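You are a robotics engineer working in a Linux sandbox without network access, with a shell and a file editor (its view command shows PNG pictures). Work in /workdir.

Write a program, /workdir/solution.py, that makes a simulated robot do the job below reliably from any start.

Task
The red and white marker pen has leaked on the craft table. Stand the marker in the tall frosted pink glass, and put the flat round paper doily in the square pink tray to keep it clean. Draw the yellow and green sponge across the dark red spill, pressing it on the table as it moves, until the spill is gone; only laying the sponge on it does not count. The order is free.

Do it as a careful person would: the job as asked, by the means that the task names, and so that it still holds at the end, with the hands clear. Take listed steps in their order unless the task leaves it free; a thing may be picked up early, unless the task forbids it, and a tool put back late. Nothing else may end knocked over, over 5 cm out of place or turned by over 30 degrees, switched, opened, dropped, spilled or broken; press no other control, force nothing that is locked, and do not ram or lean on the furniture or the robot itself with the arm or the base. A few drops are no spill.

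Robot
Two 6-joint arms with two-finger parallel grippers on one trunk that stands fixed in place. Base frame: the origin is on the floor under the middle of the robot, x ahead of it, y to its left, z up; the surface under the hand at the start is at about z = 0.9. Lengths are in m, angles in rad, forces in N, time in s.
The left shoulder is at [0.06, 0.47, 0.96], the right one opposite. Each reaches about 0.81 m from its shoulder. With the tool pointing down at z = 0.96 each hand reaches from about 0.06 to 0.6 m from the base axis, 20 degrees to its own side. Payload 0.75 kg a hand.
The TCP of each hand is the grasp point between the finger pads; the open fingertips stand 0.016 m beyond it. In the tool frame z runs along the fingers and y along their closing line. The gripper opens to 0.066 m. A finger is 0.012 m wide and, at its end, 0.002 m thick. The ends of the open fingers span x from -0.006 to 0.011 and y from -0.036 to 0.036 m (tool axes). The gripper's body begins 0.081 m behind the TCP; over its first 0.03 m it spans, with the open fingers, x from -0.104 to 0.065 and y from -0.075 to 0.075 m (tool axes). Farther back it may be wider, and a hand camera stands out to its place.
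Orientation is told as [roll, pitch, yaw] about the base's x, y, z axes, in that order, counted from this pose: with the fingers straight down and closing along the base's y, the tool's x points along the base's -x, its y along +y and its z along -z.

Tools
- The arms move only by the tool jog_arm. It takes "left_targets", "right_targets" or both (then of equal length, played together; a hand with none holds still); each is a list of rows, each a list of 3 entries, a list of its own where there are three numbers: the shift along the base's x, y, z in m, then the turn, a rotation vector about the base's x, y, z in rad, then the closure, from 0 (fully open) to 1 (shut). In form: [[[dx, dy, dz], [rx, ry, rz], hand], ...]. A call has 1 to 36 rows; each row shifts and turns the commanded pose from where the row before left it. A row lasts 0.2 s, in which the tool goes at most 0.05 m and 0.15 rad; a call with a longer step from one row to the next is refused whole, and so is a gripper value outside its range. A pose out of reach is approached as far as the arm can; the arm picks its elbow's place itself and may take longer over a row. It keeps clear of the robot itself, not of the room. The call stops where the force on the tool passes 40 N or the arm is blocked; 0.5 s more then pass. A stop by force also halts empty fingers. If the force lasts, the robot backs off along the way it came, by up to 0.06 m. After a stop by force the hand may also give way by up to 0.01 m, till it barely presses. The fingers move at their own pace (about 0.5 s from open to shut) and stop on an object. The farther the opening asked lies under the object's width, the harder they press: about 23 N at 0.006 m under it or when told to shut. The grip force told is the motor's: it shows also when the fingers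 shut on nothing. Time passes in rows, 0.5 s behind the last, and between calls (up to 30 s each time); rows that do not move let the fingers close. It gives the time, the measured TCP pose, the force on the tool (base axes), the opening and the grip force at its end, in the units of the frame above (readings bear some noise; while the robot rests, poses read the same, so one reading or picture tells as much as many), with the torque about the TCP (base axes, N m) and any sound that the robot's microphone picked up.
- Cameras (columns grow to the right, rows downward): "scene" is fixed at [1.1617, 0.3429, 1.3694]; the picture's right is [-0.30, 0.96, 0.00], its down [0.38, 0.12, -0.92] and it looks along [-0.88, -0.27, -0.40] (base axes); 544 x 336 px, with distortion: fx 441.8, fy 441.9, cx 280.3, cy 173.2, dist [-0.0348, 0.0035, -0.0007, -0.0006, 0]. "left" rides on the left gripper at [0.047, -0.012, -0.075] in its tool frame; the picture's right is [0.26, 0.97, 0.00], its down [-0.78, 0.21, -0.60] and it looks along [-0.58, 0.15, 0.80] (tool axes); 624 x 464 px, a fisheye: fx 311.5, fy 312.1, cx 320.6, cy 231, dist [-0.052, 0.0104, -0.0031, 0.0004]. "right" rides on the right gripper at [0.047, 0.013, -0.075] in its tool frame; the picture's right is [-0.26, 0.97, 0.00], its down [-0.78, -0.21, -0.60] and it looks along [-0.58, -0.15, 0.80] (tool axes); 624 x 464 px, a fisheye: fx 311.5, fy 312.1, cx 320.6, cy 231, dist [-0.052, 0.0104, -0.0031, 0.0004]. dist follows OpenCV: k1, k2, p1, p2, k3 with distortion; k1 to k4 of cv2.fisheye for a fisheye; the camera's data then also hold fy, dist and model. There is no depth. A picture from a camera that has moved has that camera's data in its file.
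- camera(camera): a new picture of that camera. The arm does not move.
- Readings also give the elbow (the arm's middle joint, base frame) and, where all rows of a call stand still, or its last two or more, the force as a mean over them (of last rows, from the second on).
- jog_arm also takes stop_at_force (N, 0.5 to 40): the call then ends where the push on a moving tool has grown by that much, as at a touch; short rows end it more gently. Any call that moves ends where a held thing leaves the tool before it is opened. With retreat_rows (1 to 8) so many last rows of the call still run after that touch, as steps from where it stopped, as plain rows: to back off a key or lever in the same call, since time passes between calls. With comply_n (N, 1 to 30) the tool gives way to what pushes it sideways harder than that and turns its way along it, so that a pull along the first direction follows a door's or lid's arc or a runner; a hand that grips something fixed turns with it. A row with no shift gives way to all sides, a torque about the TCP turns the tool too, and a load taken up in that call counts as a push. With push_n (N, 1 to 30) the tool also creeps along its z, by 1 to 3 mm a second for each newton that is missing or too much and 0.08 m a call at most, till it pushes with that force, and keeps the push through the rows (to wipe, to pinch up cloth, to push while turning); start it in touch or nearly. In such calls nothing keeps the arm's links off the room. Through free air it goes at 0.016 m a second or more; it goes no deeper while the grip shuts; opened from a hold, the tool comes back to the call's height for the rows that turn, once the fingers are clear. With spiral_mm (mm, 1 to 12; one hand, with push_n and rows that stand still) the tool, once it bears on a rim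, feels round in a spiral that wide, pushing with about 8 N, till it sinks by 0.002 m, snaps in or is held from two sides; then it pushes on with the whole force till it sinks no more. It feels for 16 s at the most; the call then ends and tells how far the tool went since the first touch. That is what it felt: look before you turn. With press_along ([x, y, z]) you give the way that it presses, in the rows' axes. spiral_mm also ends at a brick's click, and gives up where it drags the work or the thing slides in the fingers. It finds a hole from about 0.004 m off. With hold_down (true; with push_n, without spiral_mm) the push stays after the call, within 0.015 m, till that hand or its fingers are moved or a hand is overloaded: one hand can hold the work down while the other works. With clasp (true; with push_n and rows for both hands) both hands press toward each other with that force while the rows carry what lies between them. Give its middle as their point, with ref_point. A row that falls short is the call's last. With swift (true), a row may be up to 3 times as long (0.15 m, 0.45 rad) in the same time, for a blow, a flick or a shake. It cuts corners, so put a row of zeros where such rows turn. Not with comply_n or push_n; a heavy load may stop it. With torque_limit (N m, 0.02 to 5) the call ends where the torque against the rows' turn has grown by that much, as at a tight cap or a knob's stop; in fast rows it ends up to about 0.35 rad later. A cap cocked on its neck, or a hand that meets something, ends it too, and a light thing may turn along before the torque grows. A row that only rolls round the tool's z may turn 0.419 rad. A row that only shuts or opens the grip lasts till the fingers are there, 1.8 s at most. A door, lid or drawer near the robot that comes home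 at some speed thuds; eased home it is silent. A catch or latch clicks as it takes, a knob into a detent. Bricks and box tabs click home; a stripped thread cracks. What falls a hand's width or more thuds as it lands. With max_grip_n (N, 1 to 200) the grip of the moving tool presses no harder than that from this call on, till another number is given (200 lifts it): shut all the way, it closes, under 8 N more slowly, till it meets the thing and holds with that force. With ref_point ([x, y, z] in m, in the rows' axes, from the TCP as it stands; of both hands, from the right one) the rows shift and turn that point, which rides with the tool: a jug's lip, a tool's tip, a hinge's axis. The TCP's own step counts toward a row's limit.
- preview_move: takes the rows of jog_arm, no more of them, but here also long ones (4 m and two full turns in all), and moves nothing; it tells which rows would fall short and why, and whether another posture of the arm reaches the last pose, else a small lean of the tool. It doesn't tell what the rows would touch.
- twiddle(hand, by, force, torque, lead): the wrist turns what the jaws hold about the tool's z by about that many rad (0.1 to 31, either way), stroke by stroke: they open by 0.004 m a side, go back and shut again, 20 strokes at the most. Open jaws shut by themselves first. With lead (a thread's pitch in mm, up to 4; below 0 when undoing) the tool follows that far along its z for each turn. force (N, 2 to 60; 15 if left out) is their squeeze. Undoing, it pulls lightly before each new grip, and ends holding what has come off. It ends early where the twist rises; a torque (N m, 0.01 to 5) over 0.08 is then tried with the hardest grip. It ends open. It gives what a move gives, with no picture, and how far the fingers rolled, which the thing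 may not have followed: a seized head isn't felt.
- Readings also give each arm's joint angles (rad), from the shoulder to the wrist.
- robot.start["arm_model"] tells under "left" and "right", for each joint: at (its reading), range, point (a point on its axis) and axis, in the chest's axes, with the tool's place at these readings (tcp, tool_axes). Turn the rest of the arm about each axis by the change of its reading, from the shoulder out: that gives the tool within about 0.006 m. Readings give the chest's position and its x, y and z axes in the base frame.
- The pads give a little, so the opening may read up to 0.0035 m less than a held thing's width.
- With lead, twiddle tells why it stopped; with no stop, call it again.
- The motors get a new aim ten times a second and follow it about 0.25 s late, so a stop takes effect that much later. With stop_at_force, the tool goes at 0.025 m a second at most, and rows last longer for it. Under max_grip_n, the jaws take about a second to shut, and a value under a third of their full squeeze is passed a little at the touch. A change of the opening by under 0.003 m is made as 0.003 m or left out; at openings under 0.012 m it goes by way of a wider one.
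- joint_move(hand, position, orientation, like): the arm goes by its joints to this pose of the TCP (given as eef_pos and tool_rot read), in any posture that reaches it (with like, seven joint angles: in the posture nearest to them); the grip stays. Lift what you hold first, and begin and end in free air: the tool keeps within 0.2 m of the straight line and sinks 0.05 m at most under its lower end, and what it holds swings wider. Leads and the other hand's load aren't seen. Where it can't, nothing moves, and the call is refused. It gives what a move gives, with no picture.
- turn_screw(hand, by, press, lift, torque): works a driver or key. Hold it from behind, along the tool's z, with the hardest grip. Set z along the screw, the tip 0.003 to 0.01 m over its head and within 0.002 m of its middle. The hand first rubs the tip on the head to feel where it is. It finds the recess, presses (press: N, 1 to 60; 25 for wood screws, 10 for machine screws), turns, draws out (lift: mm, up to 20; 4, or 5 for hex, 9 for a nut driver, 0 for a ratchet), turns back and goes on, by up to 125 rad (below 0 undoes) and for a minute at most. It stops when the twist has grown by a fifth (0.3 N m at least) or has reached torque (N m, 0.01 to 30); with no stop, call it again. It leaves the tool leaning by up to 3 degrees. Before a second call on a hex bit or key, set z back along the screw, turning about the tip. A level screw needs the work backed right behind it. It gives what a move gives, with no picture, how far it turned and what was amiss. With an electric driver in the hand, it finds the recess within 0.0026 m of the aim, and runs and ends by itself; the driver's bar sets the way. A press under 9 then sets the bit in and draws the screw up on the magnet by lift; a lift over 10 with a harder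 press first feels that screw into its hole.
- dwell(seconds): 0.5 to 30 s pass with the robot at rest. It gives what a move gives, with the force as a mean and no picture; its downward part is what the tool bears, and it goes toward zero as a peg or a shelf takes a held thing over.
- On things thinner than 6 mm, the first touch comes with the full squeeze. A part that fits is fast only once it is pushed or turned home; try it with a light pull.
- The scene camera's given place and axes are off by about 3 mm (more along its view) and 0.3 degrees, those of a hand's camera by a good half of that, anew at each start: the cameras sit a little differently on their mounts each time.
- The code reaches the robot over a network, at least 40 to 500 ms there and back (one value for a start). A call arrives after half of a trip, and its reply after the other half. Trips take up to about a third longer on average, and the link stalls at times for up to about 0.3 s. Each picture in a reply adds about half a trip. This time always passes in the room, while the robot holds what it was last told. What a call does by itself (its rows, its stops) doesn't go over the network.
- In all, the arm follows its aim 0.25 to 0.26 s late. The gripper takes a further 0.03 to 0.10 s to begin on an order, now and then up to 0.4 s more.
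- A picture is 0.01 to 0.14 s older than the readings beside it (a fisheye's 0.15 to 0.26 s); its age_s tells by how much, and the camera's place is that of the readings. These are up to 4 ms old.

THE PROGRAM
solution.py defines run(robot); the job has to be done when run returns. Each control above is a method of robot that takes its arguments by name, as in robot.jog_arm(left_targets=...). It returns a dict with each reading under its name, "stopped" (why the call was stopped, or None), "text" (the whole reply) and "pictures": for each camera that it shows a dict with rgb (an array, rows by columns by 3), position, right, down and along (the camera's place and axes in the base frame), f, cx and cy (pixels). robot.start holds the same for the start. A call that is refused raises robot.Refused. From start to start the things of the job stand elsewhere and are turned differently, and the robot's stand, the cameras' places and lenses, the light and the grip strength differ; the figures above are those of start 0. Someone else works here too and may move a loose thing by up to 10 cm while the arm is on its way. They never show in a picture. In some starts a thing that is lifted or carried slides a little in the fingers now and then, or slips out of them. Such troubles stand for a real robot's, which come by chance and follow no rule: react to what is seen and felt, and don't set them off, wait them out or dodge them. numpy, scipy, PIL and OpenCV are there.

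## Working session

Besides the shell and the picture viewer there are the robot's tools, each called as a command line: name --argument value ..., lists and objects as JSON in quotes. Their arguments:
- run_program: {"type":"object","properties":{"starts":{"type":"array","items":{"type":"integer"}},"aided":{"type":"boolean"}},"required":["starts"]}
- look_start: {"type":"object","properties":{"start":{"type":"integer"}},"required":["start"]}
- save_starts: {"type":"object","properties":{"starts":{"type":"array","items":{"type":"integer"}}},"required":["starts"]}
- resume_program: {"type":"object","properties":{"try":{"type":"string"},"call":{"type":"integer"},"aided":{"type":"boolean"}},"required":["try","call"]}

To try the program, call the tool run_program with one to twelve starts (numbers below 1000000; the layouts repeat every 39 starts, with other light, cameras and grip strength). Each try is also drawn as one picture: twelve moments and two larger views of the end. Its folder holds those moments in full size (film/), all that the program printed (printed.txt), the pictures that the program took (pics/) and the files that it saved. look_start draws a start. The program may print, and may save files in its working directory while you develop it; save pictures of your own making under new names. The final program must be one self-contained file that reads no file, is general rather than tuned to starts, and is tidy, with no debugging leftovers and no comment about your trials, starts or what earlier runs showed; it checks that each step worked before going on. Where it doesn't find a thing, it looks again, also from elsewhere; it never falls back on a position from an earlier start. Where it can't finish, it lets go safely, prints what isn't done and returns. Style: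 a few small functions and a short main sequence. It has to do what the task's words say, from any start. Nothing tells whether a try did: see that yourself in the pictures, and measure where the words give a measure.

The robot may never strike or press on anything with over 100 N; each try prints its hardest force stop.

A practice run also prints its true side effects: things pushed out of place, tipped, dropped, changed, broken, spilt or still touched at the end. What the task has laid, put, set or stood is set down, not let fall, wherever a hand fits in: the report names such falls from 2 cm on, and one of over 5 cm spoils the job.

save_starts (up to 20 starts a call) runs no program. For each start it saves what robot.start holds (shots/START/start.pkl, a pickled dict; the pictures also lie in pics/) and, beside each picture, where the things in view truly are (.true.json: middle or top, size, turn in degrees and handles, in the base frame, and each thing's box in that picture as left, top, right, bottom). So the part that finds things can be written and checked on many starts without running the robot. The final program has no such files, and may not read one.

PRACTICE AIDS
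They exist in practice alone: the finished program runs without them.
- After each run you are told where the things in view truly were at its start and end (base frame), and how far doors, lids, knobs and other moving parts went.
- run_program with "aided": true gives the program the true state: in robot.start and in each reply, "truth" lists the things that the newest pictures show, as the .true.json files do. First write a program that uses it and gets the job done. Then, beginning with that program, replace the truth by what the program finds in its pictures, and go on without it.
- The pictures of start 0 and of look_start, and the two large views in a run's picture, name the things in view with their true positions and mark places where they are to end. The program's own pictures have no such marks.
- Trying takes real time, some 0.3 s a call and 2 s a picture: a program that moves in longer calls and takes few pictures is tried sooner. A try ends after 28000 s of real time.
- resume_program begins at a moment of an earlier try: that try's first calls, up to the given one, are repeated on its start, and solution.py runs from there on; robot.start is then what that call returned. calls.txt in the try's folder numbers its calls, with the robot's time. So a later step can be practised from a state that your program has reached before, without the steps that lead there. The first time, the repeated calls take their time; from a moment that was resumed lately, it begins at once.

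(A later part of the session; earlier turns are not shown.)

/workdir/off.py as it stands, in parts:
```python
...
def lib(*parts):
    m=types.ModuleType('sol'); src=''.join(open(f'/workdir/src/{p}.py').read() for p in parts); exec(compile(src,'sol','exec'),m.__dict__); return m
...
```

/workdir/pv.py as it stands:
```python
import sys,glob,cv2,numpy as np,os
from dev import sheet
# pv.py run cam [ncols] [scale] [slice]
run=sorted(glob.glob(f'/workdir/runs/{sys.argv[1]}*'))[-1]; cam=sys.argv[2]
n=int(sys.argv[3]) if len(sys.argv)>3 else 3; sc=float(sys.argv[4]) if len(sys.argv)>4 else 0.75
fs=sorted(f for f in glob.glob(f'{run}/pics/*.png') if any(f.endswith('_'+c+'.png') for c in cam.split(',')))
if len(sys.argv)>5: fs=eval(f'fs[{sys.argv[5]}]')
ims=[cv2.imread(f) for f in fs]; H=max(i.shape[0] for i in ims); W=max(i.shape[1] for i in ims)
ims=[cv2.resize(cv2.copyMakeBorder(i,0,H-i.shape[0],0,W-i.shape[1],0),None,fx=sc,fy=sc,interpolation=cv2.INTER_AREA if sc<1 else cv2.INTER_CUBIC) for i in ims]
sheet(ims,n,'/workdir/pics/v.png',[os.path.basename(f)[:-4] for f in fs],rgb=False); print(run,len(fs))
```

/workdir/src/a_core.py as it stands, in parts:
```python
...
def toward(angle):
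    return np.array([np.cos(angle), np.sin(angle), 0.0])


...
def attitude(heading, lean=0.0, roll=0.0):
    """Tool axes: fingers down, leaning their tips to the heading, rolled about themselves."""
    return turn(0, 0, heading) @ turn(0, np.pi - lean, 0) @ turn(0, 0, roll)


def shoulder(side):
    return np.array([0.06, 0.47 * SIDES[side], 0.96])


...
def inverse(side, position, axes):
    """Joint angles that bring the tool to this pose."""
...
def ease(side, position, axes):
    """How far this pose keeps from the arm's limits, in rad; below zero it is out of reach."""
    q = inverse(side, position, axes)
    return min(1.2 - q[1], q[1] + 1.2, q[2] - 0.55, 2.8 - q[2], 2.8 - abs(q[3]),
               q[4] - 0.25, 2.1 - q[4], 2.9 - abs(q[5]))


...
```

run_program --starts '[0,6]' --aided true

```text
start 0: the program ran to its end; ended at 246 s after 151 calls; force stops 0; side effects: none; picture: runs/014_start0/film.png
truly, at the start (base frame, m): marker pen middle [0.539, -0.223, 0.909], turned -1.0 degrees; pink tumbler top [0.32, -0.364, 0.909], turned -69.0 degrees; flat paper doily middle [0.43, 0.049, 0.9], its own corners [[0.479, 0.118, 0.9], [0.36, 0.098, 0.9], [0.38, -0.02, 0.9], [0.499, 0.0, 0.9]], 100% lying open; doily tray middle [0.484, 0.179, 0.911], turned 76.0 degrees; sponge middle [0.337, -0.153, 0.916]; frosted glass middle [0.32, -0.364, 0.958], turned -69.0 degrees; hanging ribbon middle [0.632, -0.457, 0.921], its own corners [[0.531, -0.392, 0.9], [0.554, -0.362, 0.9], [0.582, -0.497, 0.9], [0.546, -0.488, 0.9]], 54% lying open
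truly, at the end (base frame, m): marker pen middle [0.32, -0.364, 0.976], turned -23.0 degrees; pink tumbler top [0.32, -0.364, 0.909], turned -69.0 degrees; flat paper doily middle [0.43, 0.049, 0.9], its own corners [[0.479, 0.118, 0.9], [0.36, 0.098, 0.9], [0.38, -0.02, 0.9], [0.499, 0.0, 0.9]], 100% lying open; doily tray middle [0.484, 0.179, 0.911], turned 76.0 degrees; sponge middle [0.342, -0.157, 0.916]; frosted glass middle [0.32, -0.364, 0.958], turned -69.0 degrees; hanging ribbon middle [0.632, -0.457, 0.921], its own corners [[0.531, -0.392, 0.9], [0.554, -0.362, 0.9], [0.582, -0.497, 0.9], [0.546, -0.488, 0.9]], 54% lying open
edge 0.27000000000000013
   fit glass 2 0.38 [ 0.308 -0.37 ] 0.0 true [0.32, -0.364, 0.958] -69.0 0
   fit marker 1 0.78 [ 0.53  -0.231] -0.04 true [0.539, -0.223, 0.909] -1.0 0
   best 0.75 [ 0.474 -0.229  0.922] [ 0.43 -0.02 -0.9 ]
   fit marker 1 0.62 [ 0.536 -0.231] 6.24 true [0.539, -0.223, 0.909] -1.0 0
   best 0.75 [ 0.479 -0.228  0.922] [ 0.43 -0.02 -0.9 ]
   best 1.15 [ 0.294 -0.365  1.039] [ 0.85 -0.3  -0.43]
   pen 0.93 0.11 -0.005 tip [ 0.343 -0.427  1.044] [ 0.1  -0.04 -0.99] true [0.349, -0.417, 1.11] -24.0 96
   fit glass 1 0.0 [ 0.281 -0.398] 0.0 true [0.32, -0.364, 0.958] -69.0 0
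   pen 0.9 0.11 -0.004 tip [ 0.308 -0.369  1.031] [-0. -0. -1.] true [0.32, -0.362, 1.098] -109.0 90
   fit sponge 1 0.77 [ 0.328 -0.159] 0.73 true [0.337, -0.153, 0.916]  
   best 0.71 [ 0.328 -0.159  0.928] [ 0.26  0.23 -0.94]
   fit sponge 1 0.62 [ 0.329 -0.159] 0.74 true [0.337, -0.153, 0.916]  
   best 0.71 [ 0.329 -0.159  0.928] [ 0.25  0.23 -0.94]
   spill [ 0.505 -0.117  0.9  ] [0.11  0.078 0.   ]

start 6: the program ran to its end; ended at 242 s after 152 calls; force stops 0; side effects: none; picture: runs/014_start6/film.png
truly, at the start (base frame, m): marker pen middle [0.365, -0.165, 0.909], turned -173.0 degrees; pink tumbler top [0.344, -0.266, 0.909], turned 105.0 degrees; flat paper doily middle [0.379, 0.1, 0.9], its own corners [[0.428, 0.169, 0.9], [0.31, 0.149, 0.9], [0.33, 0.031, 0.9], [0.449, 0.051, 0.9]], 100% lying open; doily tray middle [0.467, 0.212, 0.911], turned 64.0 degrees; sponge middle [0.269, -0.028, 0.916]; frosted glass middle [0.344, -0.266, 0.958], turned 105.0 degrees; hanging ribbon middle [0.582, -0.407, 0.921], its own corners [[0.481, -0.342, 0.9], [0.504, -0.312, 0.9], [0.532, -0.447, 0.9], [0.496, -0.438, 0.9]], 54% lying open
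truly, at the end (base frame, m): marker pen middle [0.345, -0.263, 0.976], turned -26.0 degrees; pink tumbler top [0.344, -0.266, 0.909], turned 105.0 degrees; flat paper doily middle [0.379, 0.1, 0.9], its own corners [[0.428, 0.169, 0.9], [0.31, 0.149, 0.9], [0.33, 0.031, 0.9], [0.449, 0.051, 0.9]], 100% lying open; doily tray middle [0.467, 0.212, 0.911], turned 64.0 degrees; sponge middle [0.292, -0.032, 0.916]; frosted glass middle [0.344, -0.266, 0.958], turned 105.0 degrees; hanging ribbon middle [0.582, -0.407, 0.921], its own corners [[0.481, -0.342, 0.9], [0.504, -0.312, 0.9], [0.532, -0.447, 0.9], [0.496, -0.438, 0.9]], 54% lying open
edge 0.22700000000000006
   fit glass 2 0.38 [ 0.346 -0.266] 0.0 true [0.344, -0.266, 0.958] 105.0 0
   fit marker 1 0.8 [ 0.37  -0.166] 3.25 true [0.365, -0.165, 0.909] -173.0 0
   best 0.73 [ 0.426 -0.16   0.922] [-0.43 -0.05 -0.9 ]
   fit marker 1 0.59 [ 0.363 -0.168] 3.24 true [0.365, -0.165, 0.909] -173.0 0
   best 0.75 [ 0.42  -0.162  0.922] [-0.43 -0.04 -0.9 ]
   best 1.15 [ 0.333 -0.261  1.038] [ 0.85 -0.3  -0.43]
   pen 0.97 0.0 -0.005 tip [ 0.371 -0.319  1.048] [ 0.01  0.   -1.  ] true [0.368, -0.318, 1.117] 35.0 91
   fit glass 1 0.0 [ 0.318 -0.293] 0.0 true [0.344, -0.266, 0.958] 105.0 0
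   pen 0.97 -0.01 -0.005 tip [ 0.344 -0.264  1.03 ] [-0.01  0.   -1.  ] true [0.343, -0.263, 1.1] 49.0 90
   fit sponge 1 0.76 [ 0.271 -0.028] 1.66 true [0.269, -0.028, 0.916]  
   best 0.71 [ 0.271 -0.028  0.928] [-0.03  0.34 -0.94]
   fit sponge 1 0.65 [ 0.272 -0.028] 1.65 true [0.269, -0.028, 0.916]  
   best 0.71 [ 0.271 -0.028  0.928] [-0.03  0.34 -0.94]
   spill [ 0.465 -0.058  0.9  ] [0.108 0.076 0.   ]
```

```bash
cd /workdir; python3 pv.py 014_start0 right 4 0.62 9:; tail -n +58 runs/014_start0/moves.txt | cut -c1-120 | tail -52
```

```text
/workdir/runs/014_start0 14
100 r t=175.2 4 [ 0.2853 -0.4483  1.1994] [-0.01  0.   -1.  ] F [8.9, 1.4, 12.9] w 0.0397 0.1  
101 r t=177.7 8 [ 0.3325 -0.1553  1.1402] [-0.06 -0.07 -1.  ] F [-13.9, -16.2, -15.9] w 0.0397 0.1  
102 r t=178.9 2 [ 0.333  -0.1533  1.1394] [-0.06 -0.07 -1.  ] F [-15.3, -17.7, -16.6] w 0.0397 0.2  
103 camera right
104 r t=181.5 4 [ 0.3326 -0.1534  1.14  ] [-0.06 -0.07 -1.  ] F [-13.7, -17.5, -15.8] w 0.0658 0.1  
105 r t=183.1 4 [ 0.3139 -0.1705  1.0938] [ 0.24  0.21 -0.95] F [9.1, 10.3, 7.8] w 0.0658 0.0  
106 r t=184.5 3 [ 0.3105 -0.1734  0.9942] [ 0.28  0.25 -0.93] F [1.2, 1.1, 6.6] w 0.0658 0.1  
107 r t=185.7 2 [ 0.3104 -0.1737  0.9925] [ 0.28  0.25 -0.93] F [1.8, 1.4, 7.2] w 0.0658 0.0  
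108 camera right
109 r t=187.7 3 [ 0.3254 -0.1634  0.9532] [ 0.24  0.22 -0.95] F [-10.3, -10.0, -2.2] w 0.0658 0.0  
110 r t=188.7 1 [ 0.3293 -0.1598  0.9574] [ 0.26  0.23 -0.94] F [-8.9, -11.0, -1.4] w 0.0658 0.0  
111 r t=189.9 2 [ 0.3299 -0.1593  0.9578] [ 0.26  0.23 -0.94] F [-8.7, -7.8, -0.7] w 0.0658 0.0  
112 camera right
113 r t=192.0 4 [ 0.3316 -0.1554  0.9336] [ 0.26  0.24 -0.93] F [1.5, 1.9, 7.6] w 0.0658 0.1  
114 r t=193.1 1 [ 0.3287 -0.1582  0.9277] [ 0.25  0.23 -0.94] F [1.7, 2.2, 7.5] w 0.0658 0.0  
115 r t=194.3 2 [ 0.3281 -0.1586  0.927 ] [ 0.25  0.23 -0.94] F [1.0, 1.6, 6.6] w 0.0658 0.0  
116 camera right
117 r t=196.7 4 [ 0.3283 -0.1589  0.9263] [ 0.25  0.24 -0.94] F [1.7, 1.8, 6.3] w 0.0466 5.1  
118 r t=198.2 3 [ 0.3272 -0.1622  0.949 ] [ 0.23  0.2  -0.95] F [-0.1, -0.3, -9.4] w 0.0466 5.3  
119 r t=199.3 1 [ 0.3274 -0.1617  0.9598] [ 0.23  0.2  -0.95] F [0.0, -1.4, -9.6] w 0.0466 5.5  
120 r t=201.5 7 [ 0.5643 -0.1369  0.9704] [ 0.28  0.24 -0.93] F [-21.5, -12.5, -6.5] w 0.0466 5.7  
121 r t=202.5 1 [ 0.5668 -0.1372  0.9566] [ 0.27  0.21 -0.94] F [-24.1, -15.7, -7.5] w 0.0466 5.0  
122 r t=203.9 2 [ 0.5644 -0.1353  0.9288] [ 0.27  0.21 -0.94] F [-1.0, -1.8, 2.1] w 0.0466 5.5  
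123 r t=205.5 4 [ 0.5657 -0.1331  0.9217] [ 0.28  0.22 -0.93] F [12.1, 6.7, 10.4] w 0.0467 5.7  
124 r t=208.1 9 [ 0.4521 -0.1359  0.9194] [ 0.29  0.21 -0.93] F [17.3, 8.6, 8.4] w 0.0466 5.7  
125 r t=209.5 3 [ 0.4424 -0.136   0.9468] [ 0.25  0.19 -0.95] F [0.1, -1.3, -8.1] w 0.0466 5.5  
126 r t=210.6 1 [ 0.4421 -0.1343  0.9599] [ 0.25  0.19 -0.95] F [-0.4, 0.0, -9.2] w 0.0466 5.5  
127 r t=212.2 4 [ 0.4623 -0.1488  1.1388] [ 0.19  0.16 -0.97] F [-19.1, -14.2, -15.2] w 0.0466 5.1  
128 r t=213.4 2 [ 0.4627 -0.1489  1.138 ] [ 0.18  0.15 -0.97] F [-22.1, -16.2, -18.2] w 0.0466 5.7  
129 camera right
130 r t=216.1 6 [ 0.5579 -0.1002  0.956 ] [ 0.26  0.21 -0.94] F [-25.3, -17.5, -6.0] w 0.0466 5.4  
131 r t=217.3 1 [ 0.5669 -0.0953  0.9568] [ 0.27  0.22 -0.94] F [-27.4, -18.8, -8.0] w 0.0466 6.1  
132 r t=218.5 2 [ 0.5669 -0.0951  0.9227] [ 0.26  0.2  -0.94] F [23.6, 17.5, 7.4] w 0.0466 6.1  
133 r t=219.5 1 [ 0.5642 -0.0967  0.923 ] [ 0.26  0.21 -0.94] F [27.5, 19.6, 4.2] w 0.0466 5.6  
134 r t=220.6 1 [ 0.564  -0.0974  0.9265] [ 0.27  0.21 -0.94] F [26.8, 19.1, 1.1] w 0.0466 6.0  
135 r t=221.6 1 [ 0.562  -0.0966  0.9289] [ 0.26  0.21 -0.94] F [-6.2, -3.6, -8.5] w 0.0466 5.3  
136 r t=223.2 4 [ 0.5638 -0.0946  0.9229] [ 0.27  0.22 -0.94] F [25.9, 18.6, 4.0] w 0.0466 5.2  
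137 r t=225.9 9 [ 0.4452 -0.0975  0.9264] [ 0.28  0.21 -0.94] F [15.7, 14.7, 0.5] w 0.0466 5.2  
138 r t=227.3 3 [ 0.445  -0.0971  0.969 ] [ 0.27  0.2  -0.94] F [-0.9, -1.3, -9.5] w 0.0466 5.5  
139 r t=228.9 4 [ 0.4585 -0.1475  1.1414] [ 0.18  0.16 -0.97] F [-18.6, -15.2, -15.4] w 0.0466 5.5  
140 r t=230.1 2 [ 0.4588 -0.1474  1.1399] [ 0.18  0.15 -0.97] F [-20.8, -16.9, -18.2] w 0.0466 4.9  
141 camera right
142 r t=232.6 6 [ 0.3306 -0.1607  0.956 ] [ 0.24  0.22 -0.95] F [12.0, 11.9, 0.6] w 0.0466 5.9  
143 r t=233.6 1 [ 0.3269 -0.1599  0.9551] [ 0.25  0.23 -0.94] F [11.8, 11.9, 0.3] w 0.0466 4.9  
144 r t=234.9 2 [ 0.3277 -0.1587  0.9393] [ 0.27  0.26 -0.93] F [2.4, 0.5, 6.8] w 0.0466 5.6  
145 r t=236.0 1 [ 0.3262 -0.1587  0.9251] [ 0.25  0.24 -0.94] F [-5.4, -4.0, 1.4] w 0.0466 5.6  
146 r t=237.8 4 [ 0.3269 -0.1593  0.9229] [ 0.25  0.23 -0.94] F [-2.3, -3.2, 2.4] w 0.0656 0.0  
147 r t=239.6 5 [ 0.3267 -0.1605  0.9873] [ 0.22  0.21 -0.95] F [-0.4, -0.5, -9.7] w 0.0656 0.1  
148 l t=240.6 1 [0.2802 0.4499 1.1991] [-0.01  0.   -1.  ] F [0.9, 0.1, 0.3] w 0.0659 0.1  
149 l t=241.8 1 [0.2807 0.4503 1.1991] [-0.  0. -1.] F [3.6, 1.0, 3.0] w 0.0659 0.1  
150 r t=243.2 3 [ 0.33   -0.1572  1.1013] [ 0.23  0.22 -0.95] F [-2.5, -2.0, -8.7] w 0.0656 0.1  
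151 r t=245.6 8 [ 0.2824 -0.4481  1.2097] [ 0.01  0.   -1.  ] F [-1.1, 0.8, -10.3] w 0.0656 0.0  
```

View /workdir/pics/v.png

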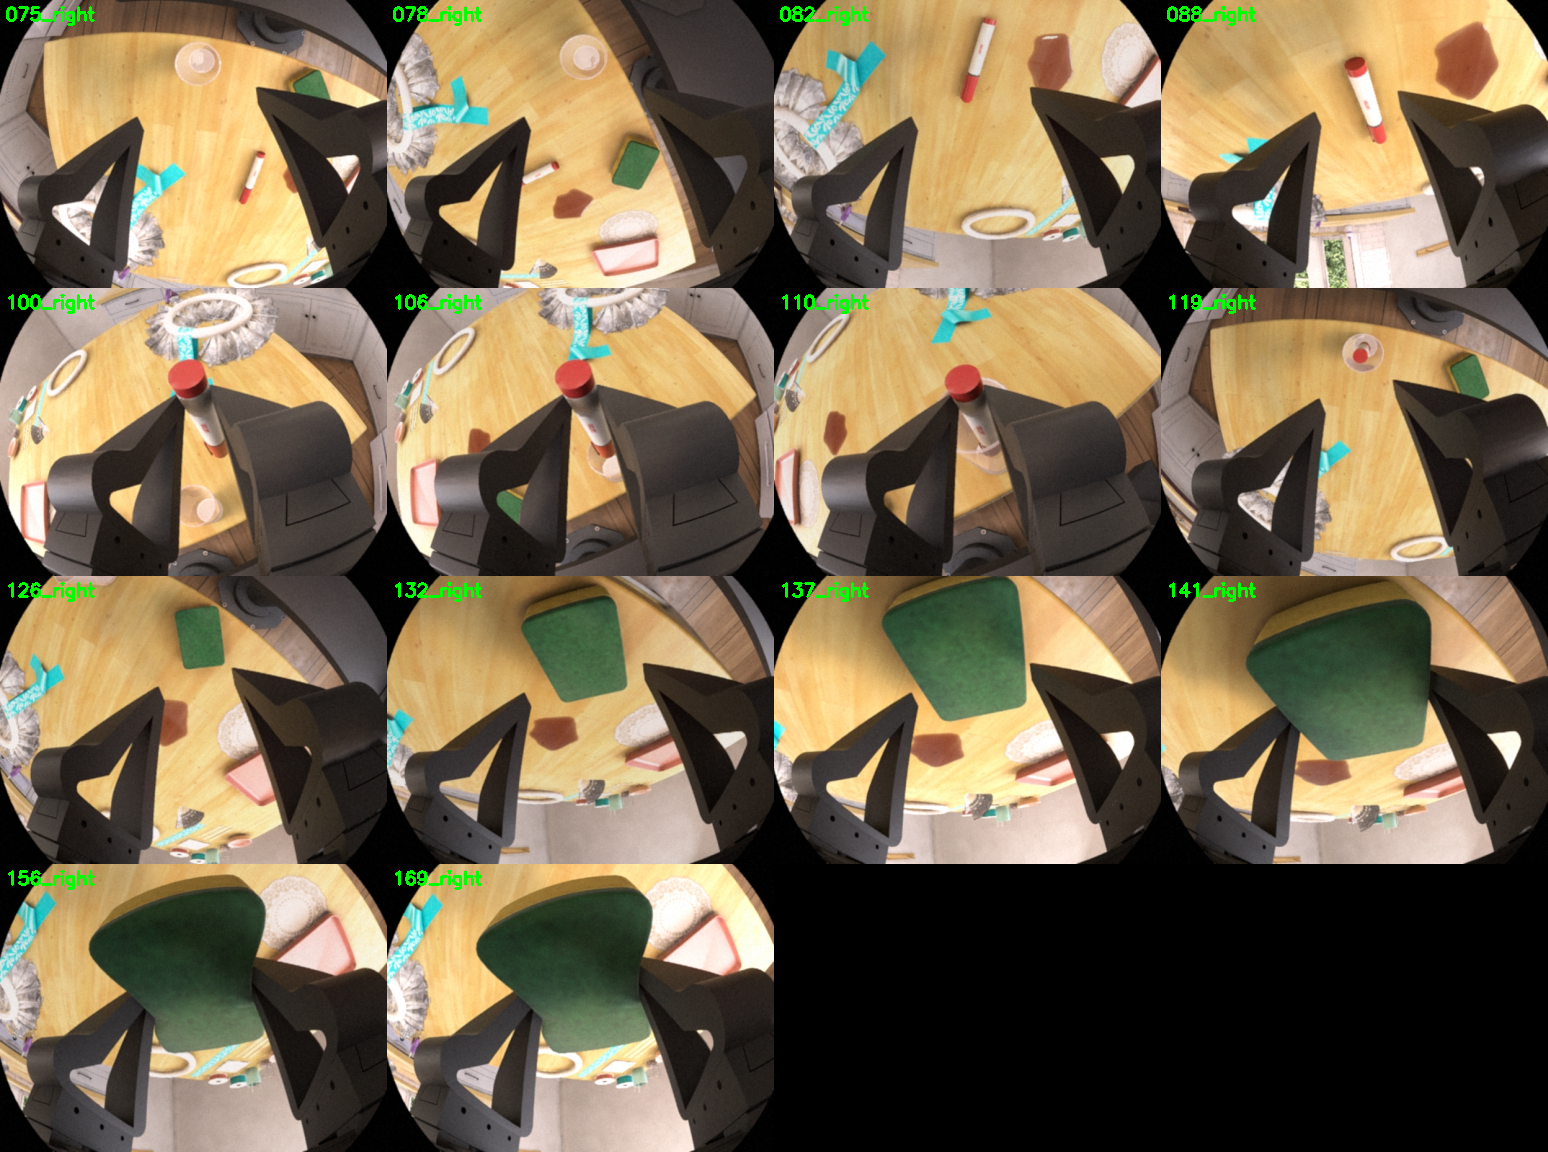

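View /workdir/runs/014_start0/film.png

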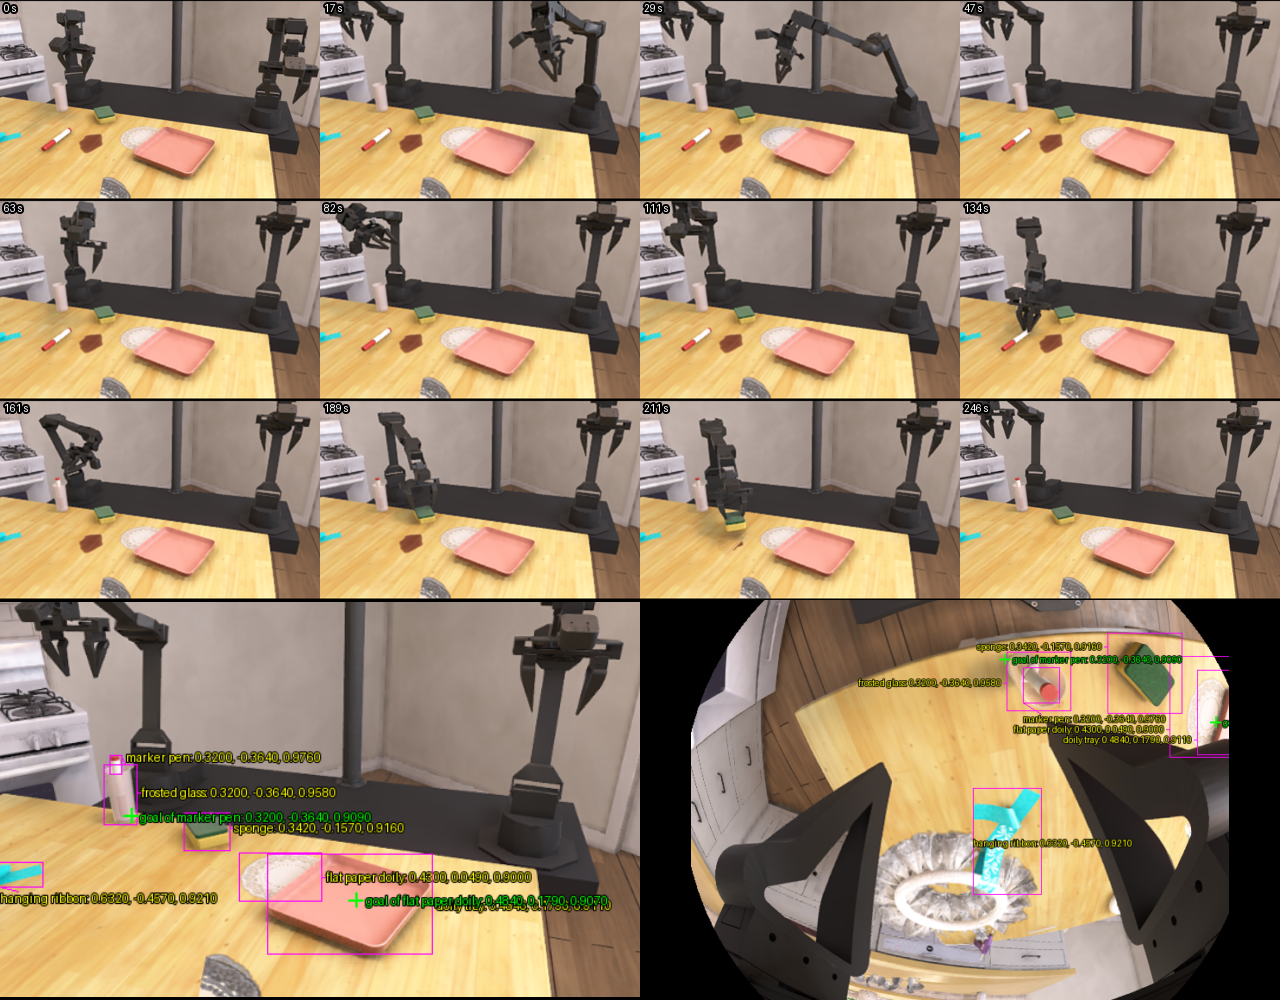

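View /workdir/runs/014_start6/film.png

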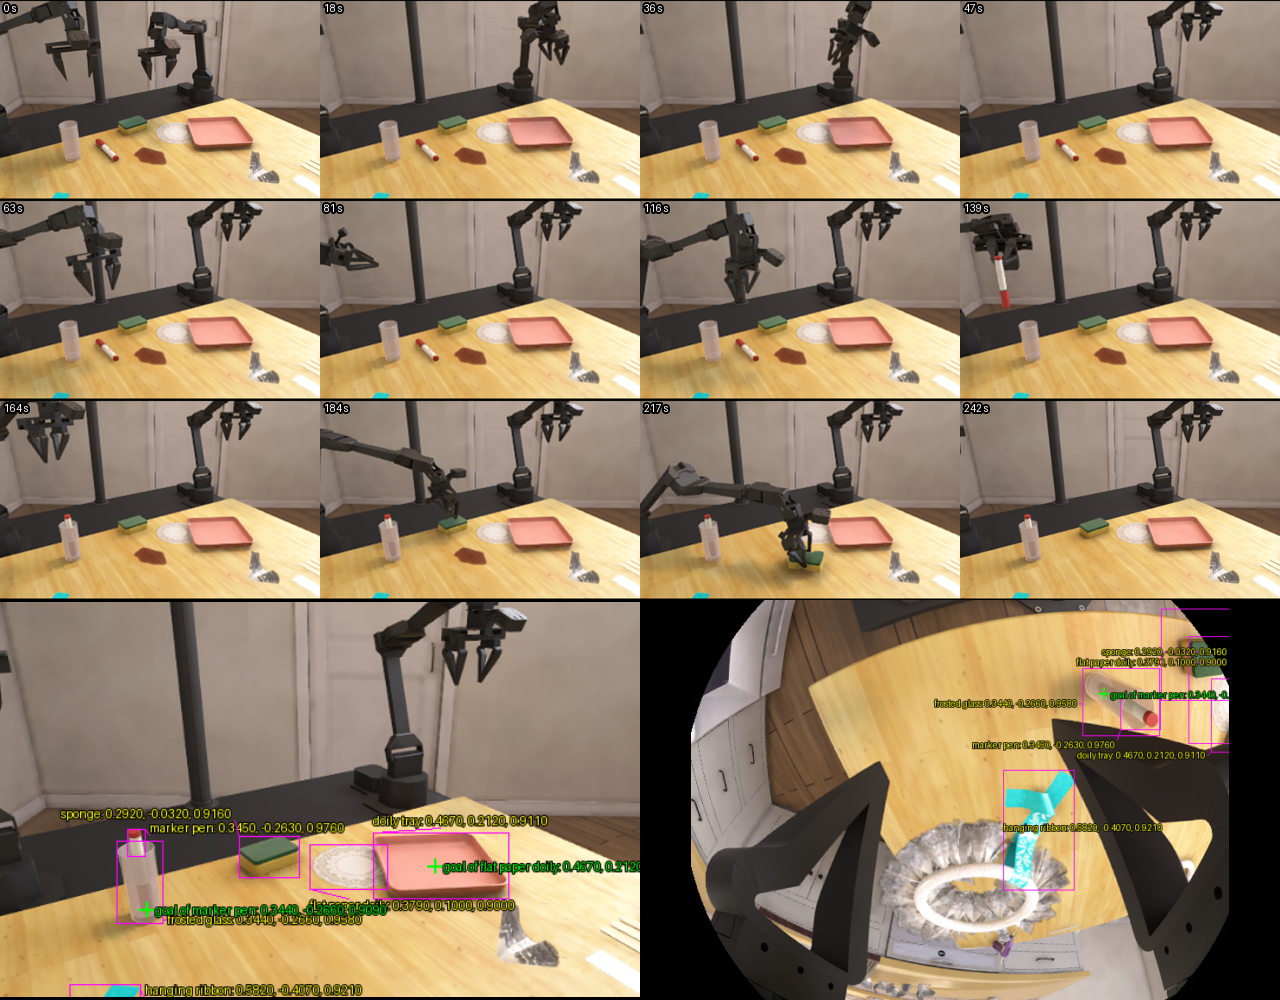

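```bash
cd /workdir; python3 pv.py 014_start6 right 3 0.62 17:; tail -n 46 runs/014_start6/moves.txt | cut -c1-112 | head -42
```

```text
/workdir/runs/014_start6 6
107 r t=182.2 2 [ 0.2706 -0.0528  0.9867] [-0.03  0.35 -0.94] F [8.3, 13.5, 2.0] w 0.0657 0.1  
108 camera right
109 r t=183.8 2 [ 0.2691 -0.0322  0.9681] [-0.02  0.36 -0.93] F [-7.6, -13.4, -1.4] w 0.0657 0.0  
110 r t=184.8 1 [ 0.2727 -0.0265  0.9579] [-0.02  0.35 -0.94] F [-7.7, -14.3, -3.1] w 0.0657 0.1  
111 r t=185.8 1 [ 0.2717 -0.0264  0.9577] [-0.03  0.35 -0.94] F [-7.1, -11.0, -2.6] w 0.0657 0.1  
112 r t=186.8 1 [ 0.2708 -0.0274  0.9574] [-0.03  0.34 -0.94] F [-5.1, -7.0, -1.0] w 0.0657 0.1  
113 r t=188.0 2 [ 0.2709 -0.0274  0.9574] [-0.03  0.34 -0.94] F [-5.0, -6.0, 0.0] w 0.0657 0.0  
114 camera right
115 r t=189.8 3 [ 0.2728 -0.0266  0.9333] [-0.02  0.35 -0.94] F [0.2, 2.3, 6.6] w 0.0657 0.0  
116 r t=190.8 1 [ 0.272  -0.0285  0.9269] [-0.03  0.34 -0.94] F [0.6, 0.6, 6.3] w 0.0657 0.4  
117 r t=192.0 2 [ 0.2719 -0.0286  0.9264] [-0.03  0.34 -0.94] F [0.2, -0.1, 5.3] w 0.0657 0.5  
118 camera right
119 r t=194.3 4 [ 0.2717 -0.0288  0.926 ] [-0.03  0.34 -0.94] F [2.1, 1.0, 6.0] w 0.0465 5.6  
120 r t=195.5 2 [ 0.2702 -0.0307  0.9435] [-0.05  0.3  -0.95] F [0.2, 1.1, -9.6] w 0.0465 4.6  
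121 r t=196.5 1 [ 0.2708 -0.0299  0.9599] [-0.05  0.3  -0.95] F [-0.3, 1.4, -8.4] w 0.0592 1.7  
122 r t=198.7 7 [ 0.5224 -0.0784  0.9768] [ 0.27  0.25 -0.93] F [-17.8, -15.6, -5.4] w 0.0465 5.1  
123 r t=199.7 1 [ 0.5254 -0.0775  0.96  ] [ 0.26  0.24 -0.94] F [2.7, 2.2, 7.0] w 0.0465 4.8  
124 r t=200.8 2 [ 0.5254 -0.0775  0.9318] [ 0.23  0.25 -0.94] F [1.4, 2.5, 6.3] w 0.0465 4.8  
125 r t=202.3 3 [ 0.5263 -0.0768  0.9229] [ 0.24  0.26 -0.94] F [3.1, 3.7, 9.8] w 0.0465 5.9  
126 r t=204.6 8 [ 0.4188 -0.0825  0.9193] [ 0.26  0.25 -0.94] F [17.7, 10.4, 10.5] w 0.0468 6.3  
127 r t=206.1 3 [ 0.4078 -0.0818  0.9429] [ 0.21  0.21 -0.95] F [0.5, 1.0, -7.8] w 0.0465 4.9  
128 r t=207.1 1 [ 0.4076 -0.0816  0.9596] [ 0.21  0.21 -0.95] F [1.3, 1.1, -8.7] w 0.0462 5.1  
129 r t=208.7 4 [ 0.4325 -0.0857  1.1108] [ 0.17  0.17 -0.97] F [-16.6, -16.9, -12.9] w 0.0462 5.0  
130 r t=209.9 2 [ 0.4327 -0.0856  1.1113] [ 0.17  0.17 -0.97] F [-18.1, -16.6, -13.5] w 0.0462 5.3  
131 camera right
132 r t=212.1 5 [ 0.5213 -0.0405  0.9566] [ 0.23  0.23 -0.94] F [-20.8, -19.2, -4.9] w 0.0462 4.9  
133 r t=213.1 1 [ 0.526  -0.0385  0.9559] [ 0.24  0.25 -0.94] F [-20.7, -18.6, -3.0] w 0.0462 4.9  
134 r t=214.3 2 [ 0.5259 -0.0391  0.9218] [ 0.24  0.25 -0.94] F [22.6, 20.1, 7.0] w 0.0465 5.1  
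135 r t=215.3 1 [ 0.5254 -0.0399  0.9304] [ 0.24  0.24 -0.94] F [-10.5, -10.9, -5.6] w 0.0465 5.2  
136 r t=216.9 4 [ 0.5271 -0.0384  0.9201] [ 0.25  0.25 -0.94] F [19.7, 18.3, 10.0] w 0.0465 5.9  
137 r t=219.3 8 [ 0.4147 -0.0412  0.9209] [ 0.25  0.24 -0.94] F [14.9, 13.4, 4.6] w 0.0465 5.5  
138 r t=220.7 3 [ 0.4064 -0.0397  0.9562] [ 0.23  0.22 -0.95] F [1.6, 0.8, -8.7] w 0.0465 5.1  
139 r t=222.3 4 [ 0.4331 -0.0873  1.1129] [ 0.17  0.18 -0.97] F [-16.7, -17.0, -13.1] w 0.0465 4.9  
140 r t=223.5 2 [ 0.4335 -0.087   1.1136] [ 0.17  0.18 -0.97] F [-17.9, -17.5, -15.1] w 0.0465 5.1  
141 camera right
142 r t=226.4 8 [ 0.2742 -0.0305  0.9472] [-0.05  0.31 -0.95] F [10.5, 15.2, 0.5] w 0.0465 4.9  
143 r t=227.3 1 [ 0.2713 -0.0276  0.954 ] [-0.03  0.34 -0.94] F [9.8, 15.5, 0.0] w 0.0465 4.6  
144 r t=228.6 2 [ 0.27   -0.0303  0.9373] [-0.02  0.35 -0.94] F [3.7, 6.7, 2.6] w 0.0465 5.5  
145 r t=229.6 1 [ 0.2714 -0.0297  0.9335] [-0.02  0.36 -0.93] F [0.0, 1.9, 5.5] w 0.0465 5.3  
146 r t=230.6 1 [ 0.2715 -0.0291  0.9244] [-0.02  0.34 -0.94] F [-6.7, -13.6, 1.5] w 0.0465 5.5  
147 r t=233.3 4 [ 0.2717 -0.0287  0.924 ] [-0.02  0.34 -0.94] F [1.2, 2.4, 1.3] w 0.066 0.0  
148 r t=234.9 4 [ 0.2729 -0.0285  0.9825] [-0.04  0.3  -0.95] F [0.7, 1.3, -7.7] w 0.066 0.0  
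```

View /workdir/pics/v.png

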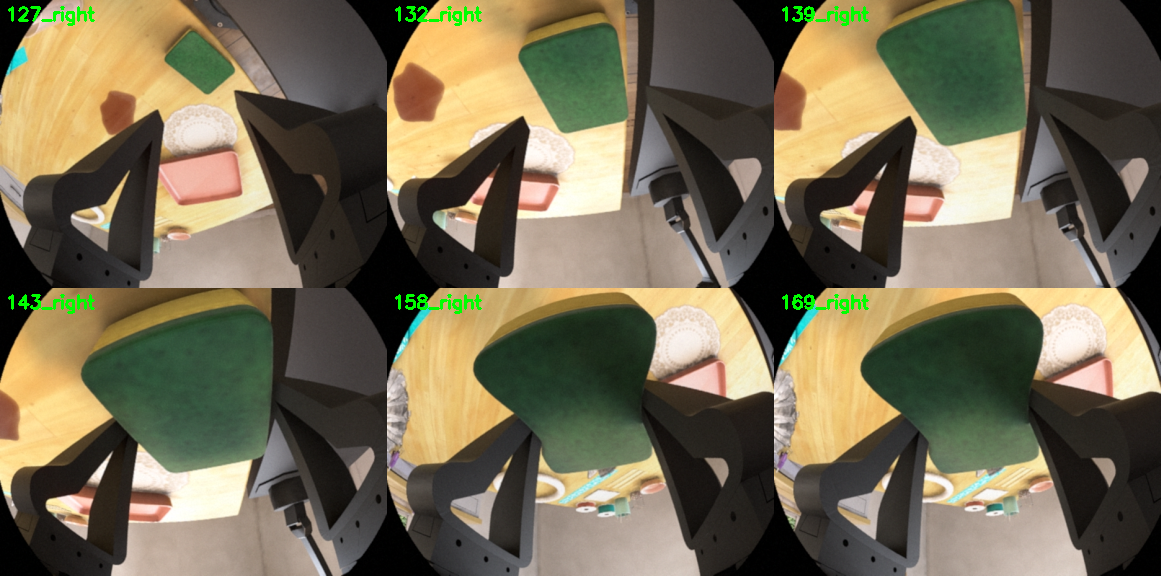

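```bash
cd /workdir; cat > t.py <<'EOF'
from off import *
S=lib('a_core','b_find','c_plan')
for edge in (0.23,0.28):
  for roll in (1,-1):
    print('edge',edge,'roll',roll,'headings',np.arange(-0.6,0.61,0.3))
    for y in np.arange(-0.15,0.36,0.07):
        row=[]
        for h in np.arange(-0.6,0.61,0.3):
            A=S.attitude(h,np.pi/2-0.25,roll*np.pi/2); p=np.array([edge-0.028,y,0.905]); q=p-0.06*S.toward(h)
            w=(p-0.2*A[:,2]-S.shoulder('left'))
            row.append(f"{min(S.ease('left',p,A),S.ease('left',q,A),S.ease('left',p+[0,0,0.1],A)):5.2f}({np.hypot(*w[:2]):.2f})")
        print(f'  y {y:5.2f}',*row)
A=S.attitude(-0.2,np.pi/2-0.35,np.pi/2); print(S.inverse('left',np.array([0.25,0.12,0.905]),A))
for t in ((0.37,0.32),(0.42,0.12),(0.55,0.22),(0.48,0.44),(0.39,0.44),(0.35,0.25)):
    row=[]
    for h in np.arange(-1.5,1.51,0.375):
        A=S.attitude(h,np.pi/2-0.5,np.pi/2); p=np.array([*t,0.93])-0.06*S.toward(h); w=(p-0.2*A[:,2]-S.shoulder('left')); row.append(f"{S.ease('left',p,A):5.2f}({np.hypot(*w[:2]):.2f})")
    print(t,*row)
EOF
python3 t.py
```

```text
edge 0.23 roll 1 headings [-0.6 -0.3  0.   0.3  0.6]
  y -0.15  0.38(0.51)  0.18(0.56) -0.07(0.62) -0.07(0.68) -0.08(0.73)
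  y -0.08  0.56(0.44)  0.42(0.49)  0.20(0.55) -0.07(0.61) -0.09(0.66)
  y -0.01  0.67(0.37)  0.60(0.42)  0.43(0.48)  0.19(0.54) -0.10(0.59)
  y  0.06  0.41(0.30)  0.69(0.36)  0.53(0.41)  0.30(0.47)  0.02(0.52)
  y  0.13  0.16(0.23)  0.44(0.29)  0.56(0.34)  0.35(0.40)  0.14(0.45)
  y  0.20 -0.06(0.16)  0.20(0.22)  0.40(0.27)  0.38(0.33)  0.20(0.38)
  y  0.27 -0.25(0.09) -0.04(0.15)  0.16(0.21)  0.35(0.26)  0.25(0.31)
  y  0.34 -0.45(0.03) -0.26(0.08) -0.07(0.14)  0.11(0.19)  0.27(0.24)
edge 0.23 roll -1 headings [-0.6 -0.3  0.   0.3  0.6]
  y -0.15  0.03(0.51) -0.13(0.56) -0.23(0.62) -0.14(0.68) -0.08(0.73)
  y -0.08  0.23(0.44)  0.12(0.49) -0.00(0.55) -0.16(0.61) -0.09(0.66)
  y -0.01  0.38(0.37)  0.28(0.42)  0.21(0.48)  0.13(0.54) -0.10(0.59)
  y  0.06  0.41(0.30)  0.39(0.36)  0.35(0.41)  0.30(0.47)  0.02(0.52)
  y  0.13  0.16(0.23)  0.44(0.29)  0.46(0.34)  0.35(0.40)  0.14(0.45)
  y  0.20 -0.06(0.16)  0.20(0.22)  0.40(0.27)  0.38(0.33)  0.20(0.38)
  y  0.27 -0.25(0.09) -0.04(0.15)  0.16(0.21)  0.35(0.26)  0.25(0.31)
  y  0.34 -0.45(0.03) -0.26(0.08) -0.07(0.14)  0.11(0.19)  0.27(0.24)
edge 0.28 roll 1 headings [-0.6 -0.3  0.   0.3  0.6]
  y -0.15  0.37(0.51)  0.19(0.56) -0.07(0.62) -0.07(0.68) -0.07(0.73)
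  y -0.08  0.56(0.44)  0.43(0.49)  0.23(0.55) -0.07(0.61) -0.07(0.66)
  y -0.01  0.63(0.37)  0.60(0.42)  0.45(0.48)  0.21(0.54) -0.07(0.59)
  y  0.06  0.38(0.30)  0.65(0.35)  0.62(0.41)  0.38(0.47)  0.10(0.52)
  y  0.13  0.13(0.23)  0.39(0.28)  0.64(0.34)  0.45(0.40)  0.22(0.45)
  y  0.20 -0.11(0.16)  0.14(0.21)  0.39(0.27)  0.49(0.33)  0.29(0.38)
  y  0.27 -0.34(0.10) -0.09(0.14)  0.14(0.20)  0.34(0.26)  0.35(0.31)
  y  0.34 -0.47(0.04) -0.30(0.07) -0.11(0.13)  0.09(0.19)  0.28(0.24)
edge 0.28 roll -1 headings [-0.6 -0.3  0.   0.3  0.6]
  y -0.15  0.02(0.51) -0.14(0.56) -0.23(0.62) -0.16(0.68) -0.07(0.73)
  y -0.08  0.24(0.44)  0.11(0.49) -0.01(0.55) -0.18(0.61) -0.09(0.66)
  y -0.01  0.40(0.37)  0.27(0.42)  0.19(0.48)  0.11(0.54) -0.09(0.59)
  y  0.06  0.38(0.30)  0.39(0.35)  0.33(0.41)  0.29(0.47)  0.10(0.52)
  y  0.13  0.13(0.23)  0.39(0.28)  0.44(0.34)  0.42(0.40)  0.22(0.45)
  y  0.20 -0.11(0.16)  0.14(0.21)  0.39(0.27)  0.49(0.33)  0.29(0.38)
  y  0.27 -0.34(0.10) -0.09(0.14)  0.14(0.20)  0.34(0.26)  0.35(0.31)
  y  0.34 -0.47(0.04) -0.30(0.07) -0.11(0.13)  0.09(0.19)  0.28(0.24)
[-1.552   0.3194  2.2517  1.556   1.1607 -0.9584]
(0.37, 0.32)  0.55(0.31)  0.23(0.22) -0.03(0.14) -0.11(0.11)  0.07(0.17)  0.36(0.25)  0.67(0.34)  0.42(0.42)  0.18(0.48)
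(0.42, 0.12)  0.36(0.36)  0.35(0.29) -0.25(0.27)  0.39(0.30)  0.75(0.37)  0.66(0.46)  0.36(0.54) -0.07(0.62) -0.25(0.68)
(0.55, 0.22)  0.20(0.47)  0.28(0.39)  0.23(0.33)  0.09(0.32)  0.42(0.36)  0.73(0.43)  0.47(0.52) -0.07(0.60) -0.07(0.68)
(0.48, 0.44)  0.45(0.45)  0.46(0.37)  0.45(0.28)  0.20(0.21) -0.01(0.19)  0.28(0.23)  0.57(0.31)  0.69(0.40)  0.39(0.48)
(0.39, 0.44)  0.53(0.37)  0.50(0.29)  0.19(0.20) -0.07(0.12) -0.14(0.10)  0.04(0.16)  0.33(0.25)  0.65(0.33)  0.42(0.41)
(0.35, 0.25)  0.43(0.27)  0.13(0.19) -0.05(0.13)  0.01(0.15)  0.26(0.23)  0.58(0.31)  0.54(0.40)  0.28(0.47)  0.01(0.53)
```

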